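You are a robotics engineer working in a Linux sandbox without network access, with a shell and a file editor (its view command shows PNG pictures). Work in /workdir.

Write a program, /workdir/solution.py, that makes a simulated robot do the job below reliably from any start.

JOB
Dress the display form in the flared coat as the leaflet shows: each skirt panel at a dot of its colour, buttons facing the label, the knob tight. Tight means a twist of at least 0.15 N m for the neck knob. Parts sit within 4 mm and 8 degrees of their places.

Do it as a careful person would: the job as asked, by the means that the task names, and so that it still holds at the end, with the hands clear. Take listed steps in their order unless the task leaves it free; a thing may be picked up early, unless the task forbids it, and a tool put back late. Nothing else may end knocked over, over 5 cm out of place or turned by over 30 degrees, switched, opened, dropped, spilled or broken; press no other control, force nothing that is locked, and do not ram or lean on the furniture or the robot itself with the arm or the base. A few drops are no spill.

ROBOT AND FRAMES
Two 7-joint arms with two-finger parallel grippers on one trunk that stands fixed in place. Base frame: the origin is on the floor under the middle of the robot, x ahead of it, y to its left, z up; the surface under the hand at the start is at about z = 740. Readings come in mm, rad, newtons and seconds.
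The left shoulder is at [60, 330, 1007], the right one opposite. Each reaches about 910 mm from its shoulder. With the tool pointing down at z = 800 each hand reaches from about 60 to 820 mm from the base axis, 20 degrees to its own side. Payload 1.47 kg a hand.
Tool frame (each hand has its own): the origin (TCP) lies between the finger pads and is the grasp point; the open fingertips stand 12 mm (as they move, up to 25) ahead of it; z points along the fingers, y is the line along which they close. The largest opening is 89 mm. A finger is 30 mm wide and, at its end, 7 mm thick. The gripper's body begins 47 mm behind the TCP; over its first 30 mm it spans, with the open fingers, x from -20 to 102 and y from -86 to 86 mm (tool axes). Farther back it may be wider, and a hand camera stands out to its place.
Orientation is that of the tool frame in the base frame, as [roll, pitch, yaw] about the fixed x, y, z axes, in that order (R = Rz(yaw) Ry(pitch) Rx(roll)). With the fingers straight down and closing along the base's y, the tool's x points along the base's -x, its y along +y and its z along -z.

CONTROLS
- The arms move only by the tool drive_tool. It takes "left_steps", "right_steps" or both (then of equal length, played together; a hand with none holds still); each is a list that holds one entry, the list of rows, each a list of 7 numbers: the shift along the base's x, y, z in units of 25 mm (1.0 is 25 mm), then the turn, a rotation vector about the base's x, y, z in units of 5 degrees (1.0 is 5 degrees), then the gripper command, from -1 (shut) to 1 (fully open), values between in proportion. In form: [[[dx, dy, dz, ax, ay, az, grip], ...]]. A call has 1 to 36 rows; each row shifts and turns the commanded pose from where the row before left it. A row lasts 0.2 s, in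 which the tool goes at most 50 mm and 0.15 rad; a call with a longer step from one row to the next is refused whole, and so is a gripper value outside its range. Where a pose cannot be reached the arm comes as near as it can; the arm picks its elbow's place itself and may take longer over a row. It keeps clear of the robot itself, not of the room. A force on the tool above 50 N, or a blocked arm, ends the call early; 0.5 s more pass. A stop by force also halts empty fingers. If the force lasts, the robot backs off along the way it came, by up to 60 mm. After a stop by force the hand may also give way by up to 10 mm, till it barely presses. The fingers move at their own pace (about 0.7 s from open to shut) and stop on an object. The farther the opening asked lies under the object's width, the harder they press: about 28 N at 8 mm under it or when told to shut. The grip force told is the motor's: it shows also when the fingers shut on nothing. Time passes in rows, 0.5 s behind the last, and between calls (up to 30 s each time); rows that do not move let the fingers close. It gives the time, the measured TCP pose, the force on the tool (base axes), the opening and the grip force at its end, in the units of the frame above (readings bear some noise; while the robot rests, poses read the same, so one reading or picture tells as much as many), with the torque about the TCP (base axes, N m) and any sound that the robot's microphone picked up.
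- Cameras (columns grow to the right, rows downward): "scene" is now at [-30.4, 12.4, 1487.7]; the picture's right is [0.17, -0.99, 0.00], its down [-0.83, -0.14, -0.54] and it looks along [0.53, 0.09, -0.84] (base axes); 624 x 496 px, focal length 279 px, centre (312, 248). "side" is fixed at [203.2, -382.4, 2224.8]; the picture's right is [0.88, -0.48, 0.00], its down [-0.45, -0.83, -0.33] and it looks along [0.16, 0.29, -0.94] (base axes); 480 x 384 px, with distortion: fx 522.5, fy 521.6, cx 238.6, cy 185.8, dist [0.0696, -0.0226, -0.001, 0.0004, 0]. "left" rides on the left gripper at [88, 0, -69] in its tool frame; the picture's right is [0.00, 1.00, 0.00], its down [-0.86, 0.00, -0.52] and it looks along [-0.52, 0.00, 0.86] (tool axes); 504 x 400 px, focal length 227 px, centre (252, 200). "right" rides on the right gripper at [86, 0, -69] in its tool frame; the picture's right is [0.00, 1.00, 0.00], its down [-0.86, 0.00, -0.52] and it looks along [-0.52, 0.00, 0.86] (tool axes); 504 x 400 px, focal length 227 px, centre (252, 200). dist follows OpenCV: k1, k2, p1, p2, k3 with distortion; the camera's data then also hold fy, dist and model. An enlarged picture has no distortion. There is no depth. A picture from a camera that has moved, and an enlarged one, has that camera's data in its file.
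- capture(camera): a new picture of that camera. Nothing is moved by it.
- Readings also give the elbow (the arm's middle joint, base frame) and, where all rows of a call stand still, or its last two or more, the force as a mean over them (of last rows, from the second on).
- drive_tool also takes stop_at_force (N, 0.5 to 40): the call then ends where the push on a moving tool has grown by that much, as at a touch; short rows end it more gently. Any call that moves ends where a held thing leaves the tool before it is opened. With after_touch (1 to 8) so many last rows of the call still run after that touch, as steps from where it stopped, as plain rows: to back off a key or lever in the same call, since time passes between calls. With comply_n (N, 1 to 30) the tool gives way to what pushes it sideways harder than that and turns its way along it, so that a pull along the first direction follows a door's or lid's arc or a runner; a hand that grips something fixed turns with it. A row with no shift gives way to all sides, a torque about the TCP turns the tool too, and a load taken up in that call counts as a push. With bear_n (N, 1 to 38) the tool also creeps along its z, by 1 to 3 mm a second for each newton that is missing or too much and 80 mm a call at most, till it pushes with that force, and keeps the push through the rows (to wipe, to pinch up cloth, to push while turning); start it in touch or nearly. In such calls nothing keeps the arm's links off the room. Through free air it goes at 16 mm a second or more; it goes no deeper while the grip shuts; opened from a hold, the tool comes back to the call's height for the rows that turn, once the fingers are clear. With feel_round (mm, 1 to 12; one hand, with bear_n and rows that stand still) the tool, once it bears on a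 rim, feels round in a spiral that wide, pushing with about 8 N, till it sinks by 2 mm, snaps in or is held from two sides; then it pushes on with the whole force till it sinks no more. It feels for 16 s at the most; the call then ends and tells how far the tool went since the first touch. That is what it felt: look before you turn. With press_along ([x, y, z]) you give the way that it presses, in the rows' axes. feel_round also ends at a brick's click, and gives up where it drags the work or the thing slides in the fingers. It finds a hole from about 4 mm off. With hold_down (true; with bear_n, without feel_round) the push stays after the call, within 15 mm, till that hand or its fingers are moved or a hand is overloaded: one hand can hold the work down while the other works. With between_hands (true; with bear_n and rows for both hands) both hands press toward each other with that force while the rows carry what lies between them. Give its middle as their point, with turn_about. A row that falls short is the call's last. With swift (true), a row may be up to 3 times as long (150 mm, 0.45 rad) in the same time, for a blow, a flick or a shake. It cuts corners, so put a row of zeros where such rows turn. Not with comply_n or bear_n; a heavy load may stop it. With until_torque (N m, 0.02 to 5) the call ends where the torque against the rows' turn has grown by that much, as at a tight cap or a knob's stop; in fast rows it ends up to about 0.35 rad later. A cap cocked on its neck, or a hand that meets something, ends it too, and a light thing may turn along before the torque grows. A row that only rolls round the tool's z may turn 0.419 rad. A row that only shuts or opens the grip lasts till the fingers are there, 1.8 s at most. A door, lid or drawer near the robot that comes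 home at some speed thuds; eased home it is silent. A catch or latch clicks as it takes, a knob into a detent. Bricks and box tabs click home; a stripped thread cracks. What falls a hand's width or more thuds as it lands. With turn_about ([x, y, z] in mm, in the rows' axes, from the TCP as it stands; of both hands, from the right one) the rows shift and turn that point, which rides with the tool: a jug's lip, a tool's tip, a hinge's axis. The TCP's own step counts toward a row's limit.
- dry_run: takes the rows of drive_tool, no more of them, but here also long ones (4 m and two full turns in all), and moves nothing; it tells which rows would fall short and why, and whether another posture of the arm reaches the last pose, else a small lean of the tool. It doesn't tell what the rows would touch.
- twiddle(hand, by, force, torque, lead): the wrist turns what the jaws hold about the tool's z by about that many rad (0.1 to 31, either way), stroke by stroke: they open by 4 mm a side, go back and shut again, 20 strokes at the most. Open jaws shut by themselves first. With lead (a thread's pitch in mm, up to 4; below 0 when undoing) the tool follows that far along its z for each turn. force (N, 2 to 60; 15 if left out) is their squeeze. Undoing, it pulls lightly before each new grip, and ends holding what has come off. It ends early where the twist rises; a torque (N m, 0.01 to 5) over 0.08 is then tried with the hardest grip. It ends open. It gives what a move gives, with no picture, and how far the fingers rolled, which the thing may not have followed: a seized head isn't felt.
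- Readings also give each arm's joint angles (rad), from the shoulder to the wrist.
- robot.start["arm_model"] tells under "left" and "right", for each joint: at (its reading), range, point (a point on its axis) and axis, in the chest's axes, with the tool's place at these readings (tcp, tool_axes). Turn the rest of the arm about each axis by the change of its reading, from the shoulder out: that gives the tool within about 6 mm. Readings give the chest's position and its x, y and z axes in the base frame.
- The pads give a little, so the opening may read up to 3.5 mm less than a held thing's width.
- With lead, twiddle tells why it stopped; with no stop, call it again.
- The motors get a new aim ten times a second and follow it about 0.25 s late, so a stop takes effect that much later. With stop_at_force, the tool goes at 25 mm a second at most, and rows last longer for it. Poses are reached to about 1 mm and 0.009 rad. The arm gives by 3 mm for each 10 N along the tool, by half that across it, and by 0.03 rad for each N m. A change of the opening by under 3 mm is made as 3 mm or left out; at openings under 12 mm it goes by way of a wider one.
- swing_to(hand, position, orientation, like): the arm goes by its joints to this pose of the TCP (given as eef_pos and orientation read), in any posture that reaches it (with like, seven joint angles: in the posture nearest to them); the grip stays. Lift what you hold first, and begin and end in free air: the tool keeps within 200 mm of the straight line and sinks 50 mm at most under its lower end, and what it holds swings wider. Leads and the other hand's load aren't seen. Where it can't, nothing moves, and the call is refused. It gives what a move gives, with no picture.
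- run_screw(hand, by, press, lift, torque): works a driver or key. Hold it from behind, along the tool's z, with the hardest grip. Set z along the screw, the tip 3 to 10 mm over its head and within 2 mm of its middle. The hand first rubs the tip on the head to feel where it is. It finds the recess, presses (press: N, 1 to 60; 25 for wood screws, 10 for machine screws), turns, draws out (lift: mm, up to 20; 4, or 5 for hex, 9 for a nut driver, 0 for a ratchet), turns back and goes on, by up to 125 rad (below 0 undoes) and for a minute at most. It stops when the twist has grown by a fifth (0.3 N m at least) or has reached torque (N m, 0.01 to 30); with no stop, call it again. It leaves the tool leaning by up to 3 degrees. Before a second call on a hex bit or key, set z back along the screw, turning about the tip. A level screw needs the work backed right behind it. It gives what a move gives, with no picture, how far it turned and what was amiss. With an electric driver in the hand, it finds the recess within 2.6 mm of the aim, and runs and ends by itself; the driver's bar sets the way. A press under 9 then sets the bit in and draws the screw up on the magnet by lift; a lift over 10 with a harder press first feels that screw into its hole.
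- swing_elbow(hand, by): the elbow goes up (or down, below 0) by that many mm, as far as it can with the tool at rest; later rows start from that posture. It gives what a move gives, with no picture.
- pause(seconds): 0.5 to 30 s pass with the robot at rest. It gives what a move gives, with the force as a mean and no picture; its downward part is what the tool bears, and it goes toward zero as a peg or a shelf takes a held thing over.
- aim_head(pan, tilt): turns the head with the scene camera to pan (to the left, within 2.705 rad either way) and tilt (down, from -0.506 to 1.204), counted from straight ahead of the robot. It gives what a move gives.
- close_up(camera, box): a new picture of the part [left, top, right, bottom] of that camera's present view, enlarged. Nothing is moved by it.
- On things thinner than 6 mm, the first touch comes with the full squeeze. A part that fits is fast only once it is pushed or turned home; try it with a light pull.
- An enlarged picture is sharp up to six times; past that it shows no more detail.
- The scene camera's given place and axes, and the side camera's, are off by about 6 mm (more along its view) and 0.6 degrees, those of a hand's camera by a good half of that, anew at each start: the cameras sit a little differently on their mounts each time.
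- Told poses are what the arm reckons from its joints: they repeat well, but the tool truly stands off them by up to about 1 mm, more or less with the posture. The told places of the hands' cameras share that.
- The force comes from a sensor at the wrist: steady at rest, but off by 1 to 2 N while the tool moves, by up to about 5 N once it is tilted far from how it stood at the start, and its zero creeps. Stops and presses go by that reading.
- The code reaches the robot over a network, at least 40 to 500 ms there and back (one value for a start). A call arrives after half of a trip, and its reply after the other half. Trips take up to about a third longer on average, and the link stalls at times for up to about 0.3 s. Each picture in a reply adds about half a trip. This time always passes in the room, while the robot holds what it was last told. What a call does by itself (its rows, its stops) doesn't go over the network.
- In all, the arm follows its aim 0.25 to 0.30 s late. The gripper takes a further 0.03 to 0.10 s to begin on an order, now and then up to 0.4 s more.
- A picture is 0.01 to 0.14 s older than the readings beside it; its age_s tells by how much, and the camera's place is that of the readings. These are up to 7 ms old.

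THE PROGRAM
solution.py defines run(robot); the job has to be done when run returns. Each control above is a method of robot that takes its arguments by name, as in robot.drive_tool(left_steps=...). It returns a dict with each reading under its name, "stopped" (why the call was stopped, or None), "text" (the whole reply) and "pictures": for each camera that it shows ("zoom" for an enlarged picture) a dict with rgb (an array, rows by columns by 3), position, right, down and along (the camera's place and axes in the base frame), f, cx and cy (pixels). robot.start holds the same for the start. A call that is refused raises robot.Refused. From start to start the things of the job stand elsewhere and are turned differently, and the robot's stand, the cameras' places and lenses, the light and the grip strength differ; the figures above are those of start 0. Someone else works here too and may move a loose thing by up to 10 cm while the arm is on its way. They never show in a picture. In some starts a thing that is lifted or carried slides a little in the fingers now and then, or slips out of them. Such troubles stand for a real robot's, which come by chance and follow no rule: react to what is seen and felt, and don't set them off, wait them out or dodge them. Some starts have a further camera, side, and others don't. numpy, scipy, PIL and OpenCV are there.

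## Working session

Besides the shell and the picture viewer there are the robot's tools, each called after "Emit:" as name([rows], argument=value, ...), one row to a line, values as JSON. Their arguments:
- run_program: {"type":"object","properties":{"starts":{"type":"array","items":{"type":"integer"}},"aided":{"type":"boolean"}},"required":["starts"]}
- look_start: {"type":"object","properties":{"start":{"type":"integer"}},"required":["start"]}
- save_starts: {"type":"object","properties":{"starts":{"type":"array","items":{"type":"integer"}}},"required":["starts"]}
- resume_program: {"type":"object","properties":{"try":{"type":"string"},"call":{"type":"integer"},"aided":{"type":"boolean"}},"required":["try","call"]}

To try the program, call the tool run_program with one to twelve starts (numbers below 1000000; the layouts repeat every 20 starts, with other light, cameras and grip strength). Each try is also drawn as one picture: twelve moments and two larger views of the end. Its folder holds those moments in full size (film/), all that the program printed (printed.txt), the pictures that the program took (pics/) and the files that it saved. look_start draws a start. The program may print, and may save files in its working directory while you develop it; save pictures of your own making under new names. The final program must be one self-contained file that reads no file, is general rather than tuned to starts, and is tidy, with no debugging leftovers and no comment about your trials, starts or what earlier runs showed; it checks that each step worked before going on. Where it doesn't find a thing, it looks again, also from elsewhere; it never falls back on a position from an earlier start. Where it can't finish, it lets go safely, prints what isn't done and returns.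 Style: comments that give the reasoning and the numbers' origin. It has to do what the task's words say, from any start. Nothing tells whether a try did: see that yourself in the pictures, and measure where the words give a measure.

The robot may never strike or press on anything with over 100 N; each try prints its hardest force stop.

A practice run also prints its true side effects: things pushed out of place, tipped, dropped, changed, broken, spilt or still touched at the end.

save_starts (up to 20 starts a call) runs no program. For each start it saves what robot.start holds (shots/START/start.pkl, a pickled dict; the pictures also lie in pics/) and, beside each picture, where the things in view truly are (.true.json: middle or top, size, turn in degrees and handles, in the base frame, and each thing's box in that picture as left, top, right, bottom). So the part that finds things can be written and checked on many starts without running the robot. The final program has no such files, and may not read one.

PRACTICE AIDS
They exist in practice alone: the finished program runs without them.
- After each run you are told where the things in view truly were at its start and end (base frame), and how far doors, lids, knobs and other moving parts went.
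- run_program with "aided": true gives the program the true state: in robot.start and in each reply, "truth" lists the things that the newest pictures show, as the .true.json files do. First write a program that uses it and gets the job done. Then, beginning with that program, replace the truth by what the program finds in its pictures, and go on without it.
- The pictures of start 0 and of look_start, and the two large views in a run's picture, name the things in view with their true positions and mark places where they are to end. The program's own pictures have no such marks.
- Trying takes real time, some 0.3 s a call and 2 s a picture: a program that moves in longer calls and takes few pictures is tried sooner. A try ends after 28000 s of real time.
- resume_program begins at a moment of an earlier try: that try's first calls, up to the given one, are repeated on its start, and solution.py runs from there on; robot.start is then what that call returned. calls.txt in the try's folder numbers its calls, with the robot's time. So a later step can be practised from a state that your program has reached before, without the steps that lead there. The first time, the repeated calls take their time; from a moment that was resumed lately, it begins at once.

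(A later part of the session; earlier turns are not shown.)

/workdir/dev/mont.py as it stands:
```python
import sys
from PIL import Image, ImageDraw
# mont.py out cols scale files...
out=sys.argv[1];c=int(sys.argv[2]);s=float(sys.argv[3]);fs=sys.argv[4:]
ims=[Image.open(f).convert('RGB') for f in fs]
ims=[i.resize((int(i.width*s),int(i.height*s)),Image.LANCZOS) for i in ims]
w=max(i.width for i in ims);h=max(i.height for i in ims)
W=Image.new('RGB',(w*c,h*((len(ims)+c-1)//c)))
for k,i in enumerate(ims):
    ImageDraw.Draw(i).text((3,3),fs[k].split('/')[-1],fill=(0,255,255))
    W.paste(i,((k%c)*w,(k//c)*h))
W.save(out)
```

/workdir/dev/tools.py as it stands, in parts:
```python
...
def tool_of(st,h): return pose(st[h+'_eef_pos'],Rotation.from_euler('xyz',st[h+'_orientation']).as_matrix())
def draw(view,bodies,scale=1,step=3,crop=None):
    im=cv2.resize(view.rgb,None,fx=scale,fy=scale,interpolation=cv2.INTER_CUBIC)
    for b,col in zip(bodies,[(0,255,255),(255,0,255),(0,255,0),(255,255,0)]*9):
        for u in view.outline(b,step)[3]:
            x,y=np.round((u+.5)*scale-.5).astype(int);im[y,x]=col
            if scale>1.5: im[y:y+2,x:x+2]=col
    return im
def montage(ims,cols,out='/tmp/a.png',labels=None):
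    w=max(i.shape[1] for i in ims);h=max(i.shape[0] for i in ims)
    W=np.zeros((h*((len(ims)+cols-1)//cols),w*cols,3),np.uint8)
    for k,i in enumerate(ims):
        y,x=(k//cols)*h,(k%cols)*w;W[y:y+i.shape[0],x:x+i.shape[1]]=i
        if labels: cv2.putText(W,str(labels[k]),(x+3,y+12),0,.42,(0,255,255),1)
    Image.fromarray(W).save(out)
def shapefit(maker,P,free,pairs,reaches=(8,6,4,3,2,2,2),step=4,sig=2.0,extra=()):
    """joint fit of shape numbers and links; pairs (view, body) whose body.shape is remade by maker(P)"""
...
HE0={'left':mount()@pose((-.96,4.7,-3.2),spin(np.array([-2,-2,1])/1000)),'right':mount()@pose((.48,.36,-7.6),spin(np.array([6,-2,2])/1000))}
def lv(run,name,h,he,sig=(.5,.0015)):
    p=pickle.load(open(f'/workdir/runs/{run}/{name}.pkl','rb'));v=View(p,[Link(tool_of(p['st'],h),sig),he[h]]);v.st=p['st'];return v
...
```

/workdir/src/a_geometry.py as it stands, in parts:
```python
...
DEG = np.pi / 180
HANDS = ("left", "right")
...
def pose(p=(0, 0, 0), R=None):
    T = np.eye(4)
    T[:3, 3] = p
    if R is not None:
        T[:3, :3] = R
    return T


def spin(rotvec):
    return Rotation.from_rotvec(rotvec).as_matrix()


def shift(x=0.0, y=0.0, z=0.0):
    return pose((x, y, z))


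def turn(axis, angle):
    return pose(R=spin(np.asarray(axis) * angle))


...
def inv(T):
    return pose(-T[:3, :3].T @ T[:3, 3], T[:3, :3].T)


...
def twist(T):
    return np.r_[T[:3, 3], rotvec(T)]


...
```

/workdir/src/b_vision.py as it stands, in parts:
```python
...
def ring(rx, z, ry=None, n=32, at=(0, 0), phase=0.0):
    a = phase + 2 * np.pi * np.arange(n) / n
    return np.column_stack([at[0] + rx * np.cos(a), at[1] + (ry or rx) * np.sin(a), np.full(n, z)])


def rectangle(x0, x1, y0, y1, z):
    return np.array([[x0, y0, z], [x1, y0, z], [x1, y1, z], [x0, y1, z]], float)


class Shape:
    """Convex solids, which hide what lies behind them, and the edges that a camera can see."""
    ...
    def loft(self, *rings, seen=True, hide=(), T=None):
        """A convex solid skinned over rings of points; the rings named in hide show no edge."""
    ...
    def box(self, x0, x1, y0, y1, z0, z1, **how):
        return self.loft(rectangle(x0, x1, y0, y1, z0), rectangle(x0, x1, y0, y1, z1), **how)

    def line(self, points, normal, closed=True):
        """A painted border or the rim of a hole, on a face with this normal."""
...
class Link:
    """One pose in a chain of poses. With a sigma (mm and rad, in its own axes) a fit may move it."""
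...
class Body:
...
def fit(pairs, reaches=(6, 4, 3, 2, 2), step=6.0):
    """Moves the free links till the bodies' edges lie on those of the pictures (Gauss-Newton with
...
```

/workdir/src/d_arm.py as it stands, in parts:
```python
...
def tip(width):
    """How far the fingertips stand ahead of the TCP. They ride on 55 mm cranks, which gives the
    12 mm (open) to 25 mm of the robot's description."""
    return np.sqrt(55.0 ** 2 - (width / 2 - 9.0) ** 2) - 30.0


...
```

View /tmp/a.png

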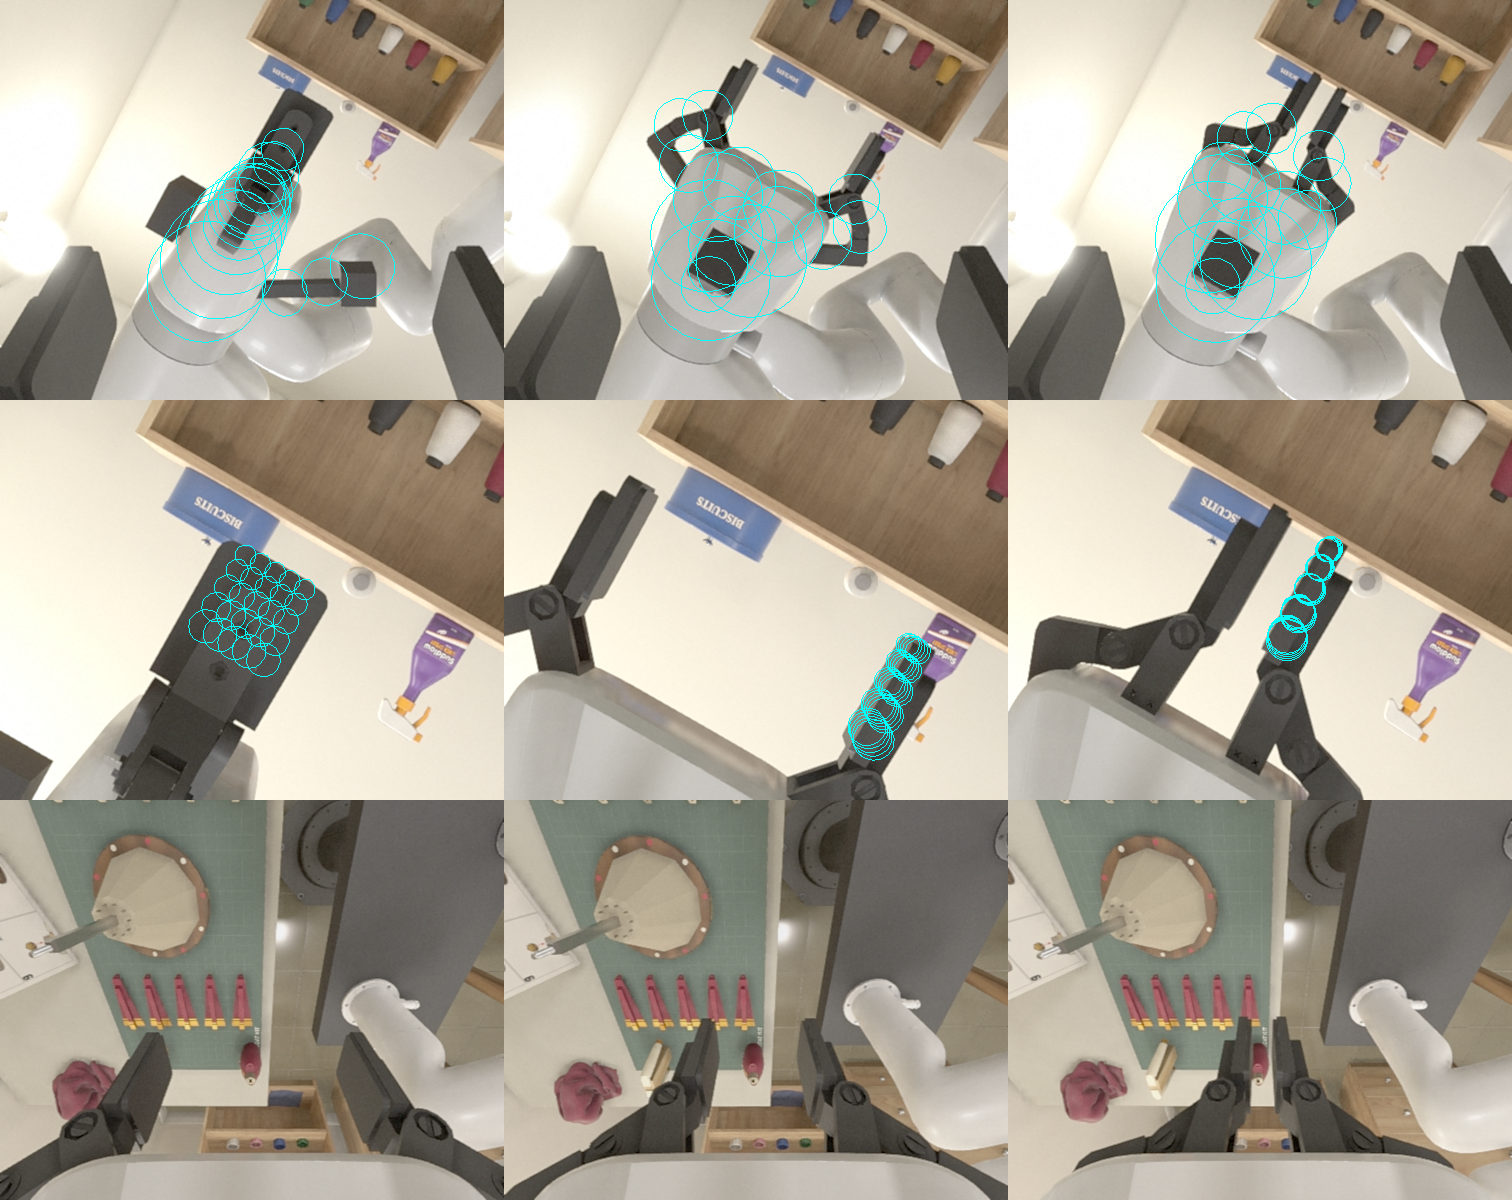

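```bash
cd /workdir; cat > /tmp/g.py <<'E'
exec(open('/workdir/dev/tools.py').read())
he={h:Link(HE0[h],(.5,.002)) for h in HANDS};ims=[]
br=lambda im:(255*(im/255.)**.6).astype(np.uint8)
def fing(p):
    s=Shape();w=p['w'];e=tip(w)+p['de']
    for g in(-1,1):
        y=w/2+p['dy']
        def prof(yy,hw,z0,z1,c): return np.array([[-hw,yy,z0],[hw,yy,z0],[hw,yy,z1-c],[hw-c*.3,yy,z1-c*.3],[hw-c,yy,z1],[-hw+c,yy,z1],[-hw+c*.3,yy,z1-c*.3],[-hw,yy,z1-c]])
        s.loft(prof(g*y,p['hw'],e-p['len'],e,p['c']),prof(g*(y+p['t']),p['hw'],e-p['len'],e,p['c']))
        s.box(-p['bw'],p['bw'],g*(y+p['t']),g*(y+p['bt']),e-44,e-p['bz'])
    return s
for names,w in((['gz0','gz1','gz2','own2'],88.7),(['gz3','own3'],45),(['gz4','gz5','own4'],10.8)):
    P=dict(w=w,de=0,dy=0,hw=15.5,len=40,c=4,t=6,bw=8,bt=12,bz=7);pairs=[]
    for n in names:
        v=lv('006_start0',n,'left' if 'own' in n else 'right',he,None);T=Link(tool_of(v.st,'left'),None if 'own' in n else (.7,.002));P['w']=v.st['left_width']
        pairs.append((v,Body(fing(P),T)))
    shapefit(fing,P,list(P)[1:],pairs,reaches=(8,6,4,3,3,2,2));print(tip(w),[twist(inv(HE0[h])@he[h].T) for h in he])
    for v,b in pairs:
        v.rgb=br(v.rgb);ims.append(draw(v,[b]))
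montage(ims,3)
E
python3 /tmp/g.py; cd runs/006_start0; python3 ../../dev/mont.py /tmp/b.png 5 0.78 bod[0-9].png bodtop*.png slv*.png pan[01245].png tab*.png
```

```text
de=0.01(0.42) dy=0.51(0.07) hw=15.56(0.03) len=39.68(0.06) c=3.99(0.13) t=6.83(0.04) bw=7.79(0.03) bt=13.65(0.04) bz=8.19(0.05)
share [0.86 0.68 0.88 0.55]
12.135228728464256 [array([-0.045, -0.399,  0.051,  0.001,  0.001,  0.001]), array([-0.251,  0.144,  0.044,  0.001, -0.001, -0.001])]
de=0.29(0.47) dy=0.21(0.05) hw=14.58(0.14) len=40.15(0.09) c=0.93(0.28) t=7.05(0.05) bw=7.12(0.22) bt=13.76(0.06) bz=8.19(0.09)
share [0.9  0.62]
23.317445550213677 [array([-0.068,  0.001,  0.035,  0.   ,  0.   , -0.001]), array([-0.159, -0.006, -0.166,  0.   , -0.   , -0.001])]
de=-0.22(0.47) dy=0.40(0.03) hw=15.73(0.04) len=39.62(0.09) c=0.37(0.22) t=6.65(0.04) bw=7.98(0.03) bt=13.38(0.05) bz=7.90(0.06)
share [0.92 0.86 0.62]
24.882055355097627 [array([-0.002, -0.337, -0.009,  0.002, -0.001,  0.   ]), array([-0.222,  0.04 ,  0.061,  0.   , -0.001, -0.   ])]
```

View /tmp/a.png

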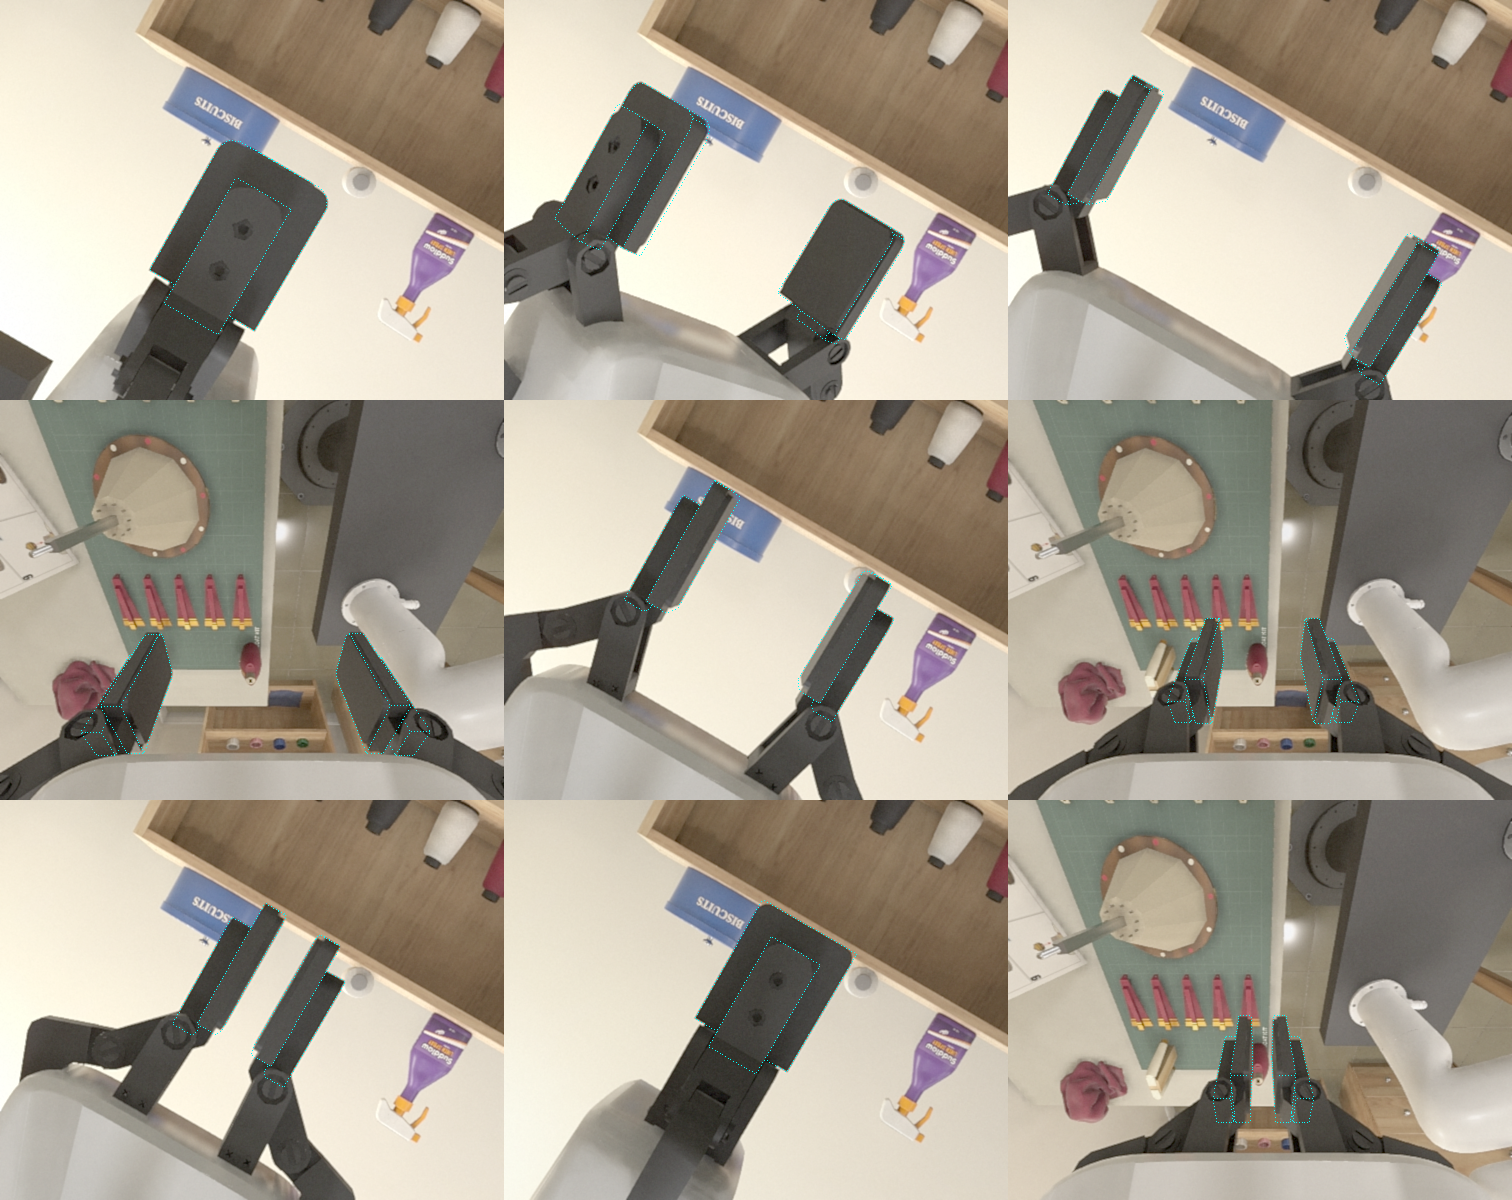

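View /tmp/b.png

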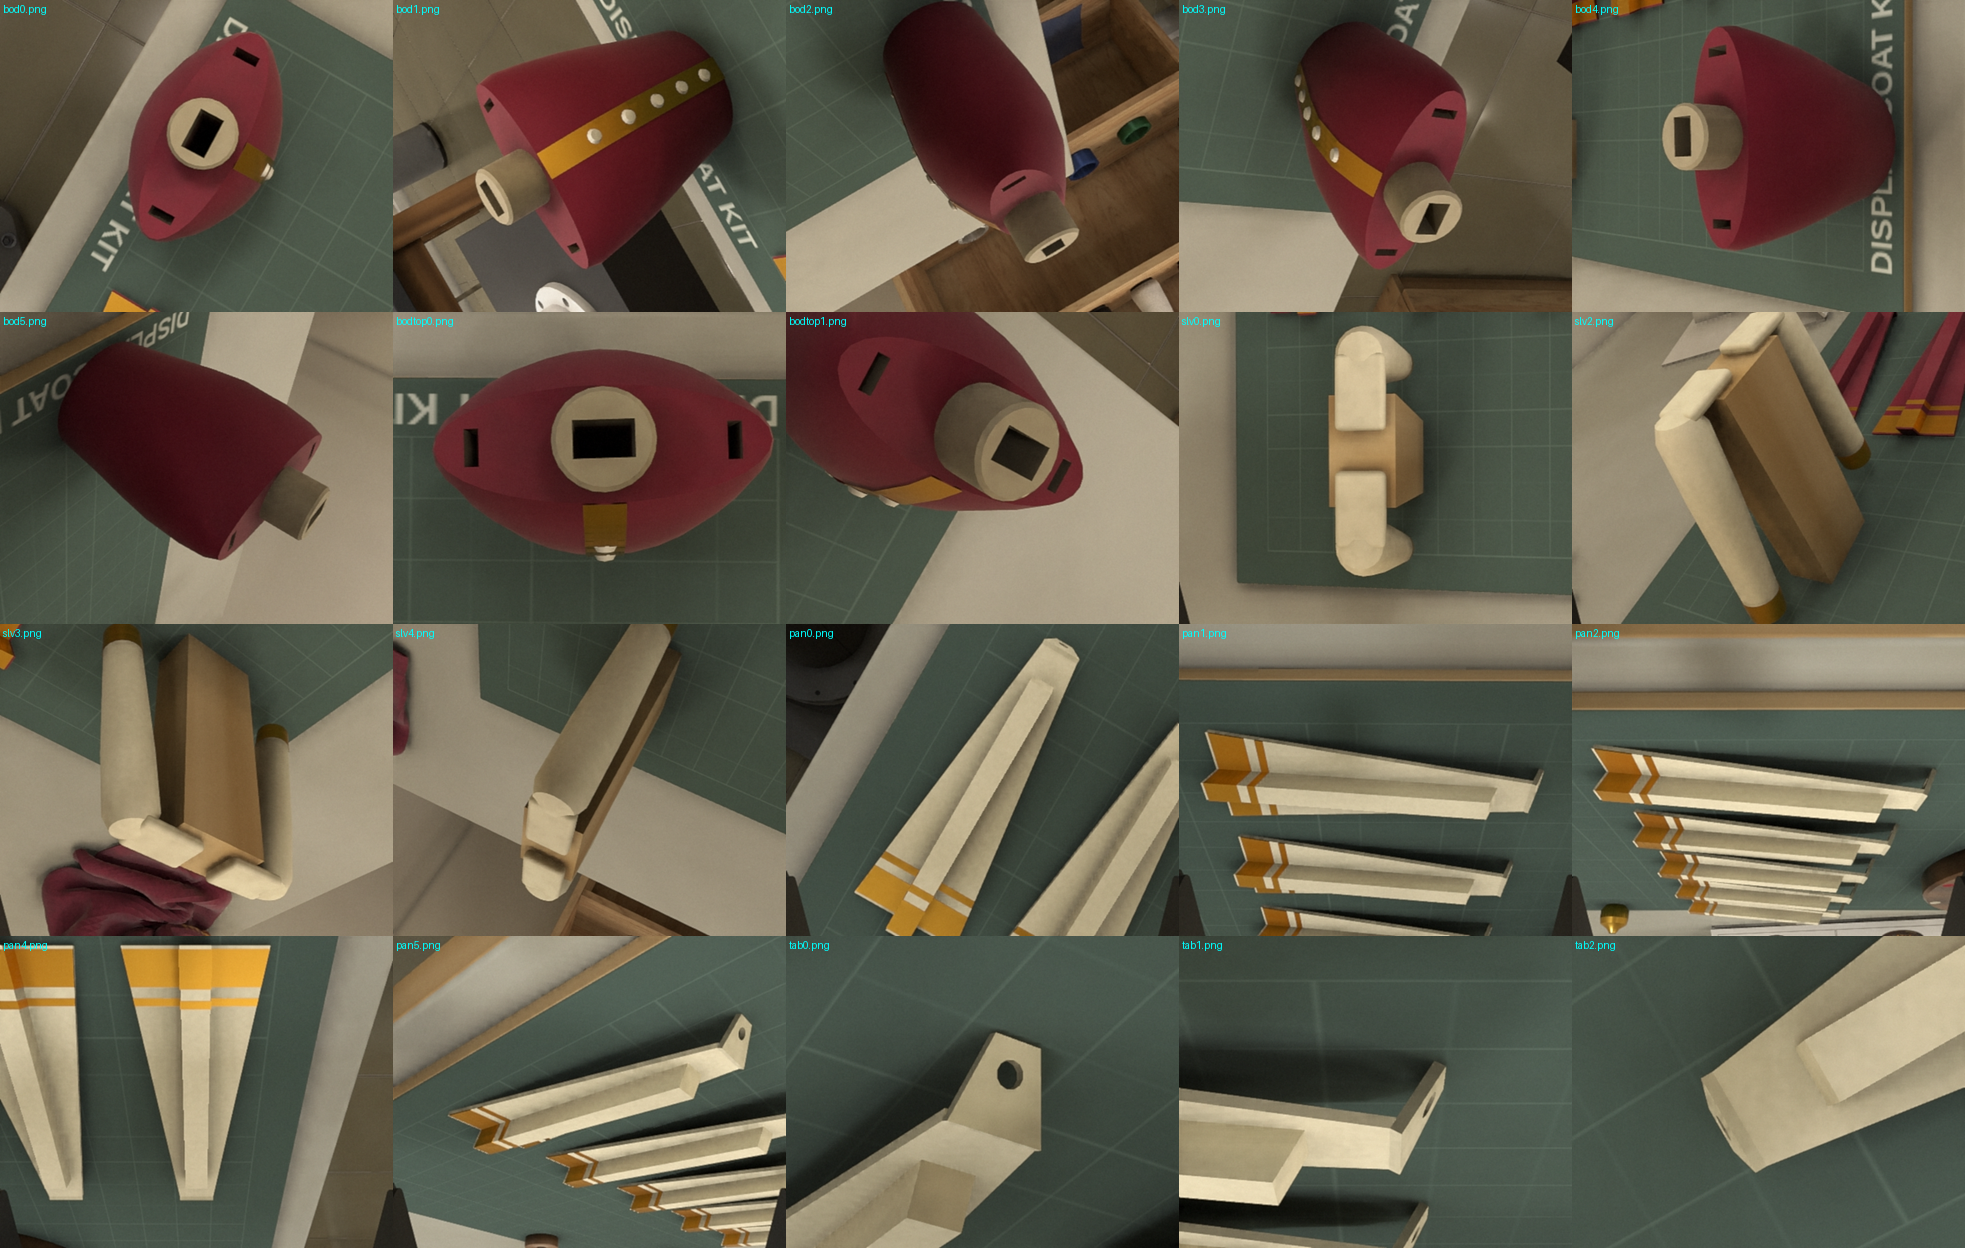

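```bash
cd /workdir; cat > dev/fitparts.py <<'E'
exec(open('/workdir/dev/tools.py').read())
he={h:Link(HE0[h]) for h in HANDS};RUN='006_start0'
K=53/125
def panel(p):
    s=Shape()
    def sect(z,o0,o1,w): return rectangle(7.5-K*z+o0,7.5-K*z+o1,-w,w,z)
    wid=lambda z:p['w0']+(p['w1']-p['w0'])*(z-p['zt'])/(p['zb']-p['zt'])
    s.loft(sect(p['zt'],p['g'],p['t'],p['w0']),sect(p['zb'],p['g'],p['t'],p['w1']),hide=(0,))
    s.loft(sect(p['zr'],p['t'],p['h0'],p['wr']),sect(p['zb'],p['t'],p['h1'],p['wr']))
    tab=lambda z:np.array([[p['xa'],-p['wa'],z],[p['xb'],-p['wb'],z],[p['xb'],p['wb'],z],[p['xa'],p['wa'],z]])
    s.loft(tab(0),tab(p['tt']))
    s.line(ring(p['rh'],p['tt'],n=20),Z)
    N=(1,0,K)
    for k in('s1','s2','s3'):
        z=p[k];x=7.5-K*z;w=wid(z);h=p['h0']+(p['h1']-p['h0'])*(z-p['zr'])/(p['zb']-p['zr'])
        s.line([(x+h,-p['wr'],z),(x+h,p['wr'],z)],N,False)
        for g in(-1,1):
            s.line([(x+p['t'],g*p['wr'],z),(x+p['t'],g*w,z)],N,False);s.line([(x+p['t'],g*p['wr'],z),(x+h,g*p['wr'],z)],g*Y,False)
    return s
if 'p' in sys.argv:
    P=dict(zt=0,zb=-121,g=.2,t=2.2,w0=8.4,w1=25,zr=-14,h0=12,h1=12.5,wr=5,xa=-4.5,wa=4.6,xb=9.3,wb=8.6,tt=2,rh=2.2,s1=-108,s2=-104,s3=-101)
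    T=pose((358,-103,755),spin(-Z*np.pi/2)@spin(-Y*62*DEG))@shift(-33.5,0,59.5)
    b=Body(panel(P),Link(T,(3,.05)));N=[f'pan{i}' for i in range(7)]+['tab0','tab1','tab2'];V=[lv(RUN,n,'right',he) for n in N]
    pairs=[(v,b) for v in V]
    if 'f' in sys.argv:
        fit(pairs[:7],(8,6,4))
        shapefit(panel,P,[k for k in P if k not in('zt',)],pairs[:7],reaches=(8,6,4,3,3))
        shapefit(panel,P,[k for k in P if k not in('zt',)],pairs,reaches=(8,6,4,3,3,2,2));print(b.T)
    montage([draw(V[i],[b],1.2) for i in(0,1,3,5,7,8)],3)
ZS=[0,15,30,45,55,65,75]
def bodice(p):
    s=Shape();rings=[ring(p[f'a{i}'],z,p[f'b{i}']) for i,z in enumerate(ZS)]+[ring(p['at'],p['zt'],p['bt'])]
    s.loft(*rings,hide=range(1,len(ZS)))
    s.loft(ring(p['rn'],p['zt']),ring(p['rn'],100-p['cn']),ring(p['rn']-p['cn'],100))
    s.line(rectangle(-p['bx'],p['bx'],-p['by'],p['by'],100),Z)
    for g in(-1,1):
        s.line(rectangle(-p['sx'],p['sx'],g*p['sc']-p['sy'],g*p['sc']+p['sy'],p['zt']),Z)
        s.line([(r[0,0]+p['po'],g*p['pw'],r[0,2]) for r in rings],X,False)
    return s
if 'b' in sys.argv:
    P=dict(zt=84,at=13.5,bt=38.5,rn=11,cn=1,bx=4.1,by=6.6,sx=4.3,sy=1.7,sc=31,pw=5,po=.3)
    for i,(a,c) in enumerate([(22,26),(23,28.5),(24.5,32),(26,35),(26,37),(23.5,39),(19,40)]):P[f'a{i}']=a;P[f'b{i}']=c
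    b=Body(bodice(P),Link(pose((335.5,472,749),spin(Z*2*DEG)),(3,3,.3,.002,.002,.05)));N=[f'bod{i}' for i in range(6)]+['bodtop0','bodtop1'];V=[lv(RUN,n,'left',he) for n in N]
    pairs=[(v,b) for v in V]
    if 'f' in sys.argv:
        fit(pairs[:6],(8,6,4))
        shapefit(bodice,P,list(P),pairs[:6],reaches=(10,8,6,4,3,3))
        shapefit(bodice,P,list(P),pairs,reaches=(8,6,4,3,3,2,2));print(b.T)
    montage([draw(V[i],[b],1.2) for i in(1,2,3,5,6,7)],3)
def sleeve(p):
    s=Shape();c=p['c']
    def rr(i,z):
        x0,x1,w=p['x0']+i,p['x1'],p['w']-i;k=1.5
        return np.array([[x0+k,-w,z],[x1,-w,z],[x1,w,z],[x0+k,w,z],[x0,w-k,z],[x0,k-w,z]])
    s.loft(rr(0,0),rr(0,p['h']-c),rr(c,p['h']),hide=(1,))
    T=shift(p['tx'],0,0)@turn(Y,-p['an']*DEG)
    s.loft(ring(p['r0'],p['z0'],n=24),ring(p['r1'],p['z1'],n=24),T=T)
    s.loft(ring(p['r2'],p['z1'],n=24),ring(p['r3'],p['z2'],n=24),T=T)
    return s
if 's' in sys.argv:
    P=dict(x0=-6,x1=21,w=9.3,h=6,c=1,tx=23,an=8,r0=10.5,z0=2,r1=9,z1=-84,r2=8.6,r3=8.4,z2=-94)
    b=[Body(sleeve(P),Link(pose((570,475+g*14,860.5),spin(Z*g*np.pi/2)),(2,2,.5,.01,.02,.02))) for g in(1,-1)];N=[f'slv{i}' for i in(0,2,3,4)];V=[lv(RUN,n,'left',he) for n in N]
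    st=Body(Shape().box(-12,12,-22,22,0,111.5),shift(570,475,749))
    for v in V:v.blockers=[st,*b]
    pairs=[(v,c) for v in V for c in b]
    if 'f' in sys.argv:
        shapefit(sleeve,P,[k for k in P if k not in('x1',)],pairs,reaches=(10,8,6,4,3,3,2,2));print(b[0].T,b[1].T)
    montage([draw(V[i],b+[st],1.4) for i in range(4)],2)
E
python3 dev/fitparts.py p f; cp /tmp/a.png /tmp/b.png; python3 dev/fitparts.py b f; cp /tmp/a.png /tmp/c.png; python3 dev/fitparts.py s f
```

```text
zb=-122.79(0.18) g=-0.73(0.08) t=1.39(0.08) w0=8.13(0.02) w1=25.04(0.04) zr=-14.01(0.05) h0=11.06(0.08) h1=11.06(0.08) wr=5.11(0.01) xa=-5.58(0.08) wa=4.17(0.06) xb=9.82(0.07) wb=8.37(0.06) tt=-0.05(0.04) rh=2.15(0.05) s1=-108.74(0.16) s2=-104.66(0.16) s3=-101.78(0.15)
share [0.96 0.97 0.98 0.92 0.99 0.96 0.95]
zb=-122.68(0.15) g=-0.61(0.03) t=1.49(0.03) w0=8.09(0.01) w1=25.05(0.04) zr=-13.96(0.03) h0=11.19(0.04) h1=11.14(0.05) wr=5.07(0.01) xa=-5.59(0.03) wa=4.12(0.02) xb=9.83(0.03) wb=8.35(0.02) tt=0.01(0.01) rh=2.26(0.02) s1=-108.64(0.14) s2=-104.56(0.13) s3=-101.68(0.13)
share [0.97 0.97 0.98 0.9  0.99 0.97 0.95 0.97 0.94 0.96]
[[ -0.003   1.     -0.001 358.19 ]
 [ -0.471  -0.001   0.882 -33.73 ]
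 [  0.882   0.003   0.471 754.745]
 [  0.      0.      0.      1.   ]]
zt=83.84(0.02) at=13.59(0.02) bt=38.69(0.04) rn=11.13(0.01) cn=0.01(0.01) bx=3.94(0.03) by=6.46(0.03) sx=4.24(0.04) sy=1.54(0.02) sc=30.10(0.03) pw=5.11(0.02) po=0.19(0.06) a0=22.92(0.07) b0=26.82(0.08) a1=24.90(0.12) b1=28.61(1.74) a2=26.61(0.07) b2=32.34(0.30) a3=27.89(0.06) b3=35.73(0.07) a4=26.89(0.07) b4=37.49(0.06) a5=24.66(0.07) b5=38.79(0.06) a6=19.96(0.08) b6=39.91(0.07)
share [0.93 0.93 0.88 0.9  0.93 0.94]
zt=83.89(0.02) at=13.57(0.01) bt=38.66(0.04) rn=11.10(0.01) cn=-0.00(0.01) bx=4.00(0.01) by=6.49(0.02) sx=4.29(0.02) sy=1.58(0.01) sc=30.11(0.03) pw=5.11(0.02) po=0.19(0.06) a0=22.77(0.07) b0=26.69(0.08) a1=25.03(0.08) b1=29.62(0.44) a2=26.62(0.07) b2=31.27(0.57) a3=27.93(0.07) b3=35.72(0.08) a4=26.81(0.05) b4=37.45(0.06) a5=24.62(0.05) b5=38.75(0.06) a6=19.89(0.06) b6=39.86(0.07)
share [0.93 0.92 0.89 0.89 0.93 0.94 0.93 0.92]
[[  0.999  -0.037  -0.    337.23 ]
 [  0.037   0.999   0.001 472.574]
 [  0.     -0.001   1.    747.531]
 [  0.      0.      0.      1.   ]]
x0=-4.84(0.12) w=8.89(0.10) h=4.95(0.09) c=-0.14(0.10) tx=22.03(0.07) an=10.42(0.15) r0=10.98(0.03) z0=1.92(0.12) r1=8.95(0.03) z1=-83.09(0.20) r2=8.90(0.05) r3=8.08(0.06) z2=-95.12(0.26)
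share [0.72 0.74 0.82 0.89 0.84 0.79 0.83 0.73]
[[  0.011  -1.     -0.003 569.586]
 [  1.      0.011   0.029 486.894]
 [ -0.029  -0.003   1.    860.337]
 [  0.      0.      0.      1.   ]] [[  0.002   1.     -0.004 569.58 ]
 [ -1.      0.002  -0.023 462.973]
 [ -0.023   0.004   1.    860.311]
 [  0.      0.      0.      1.   ]]
```

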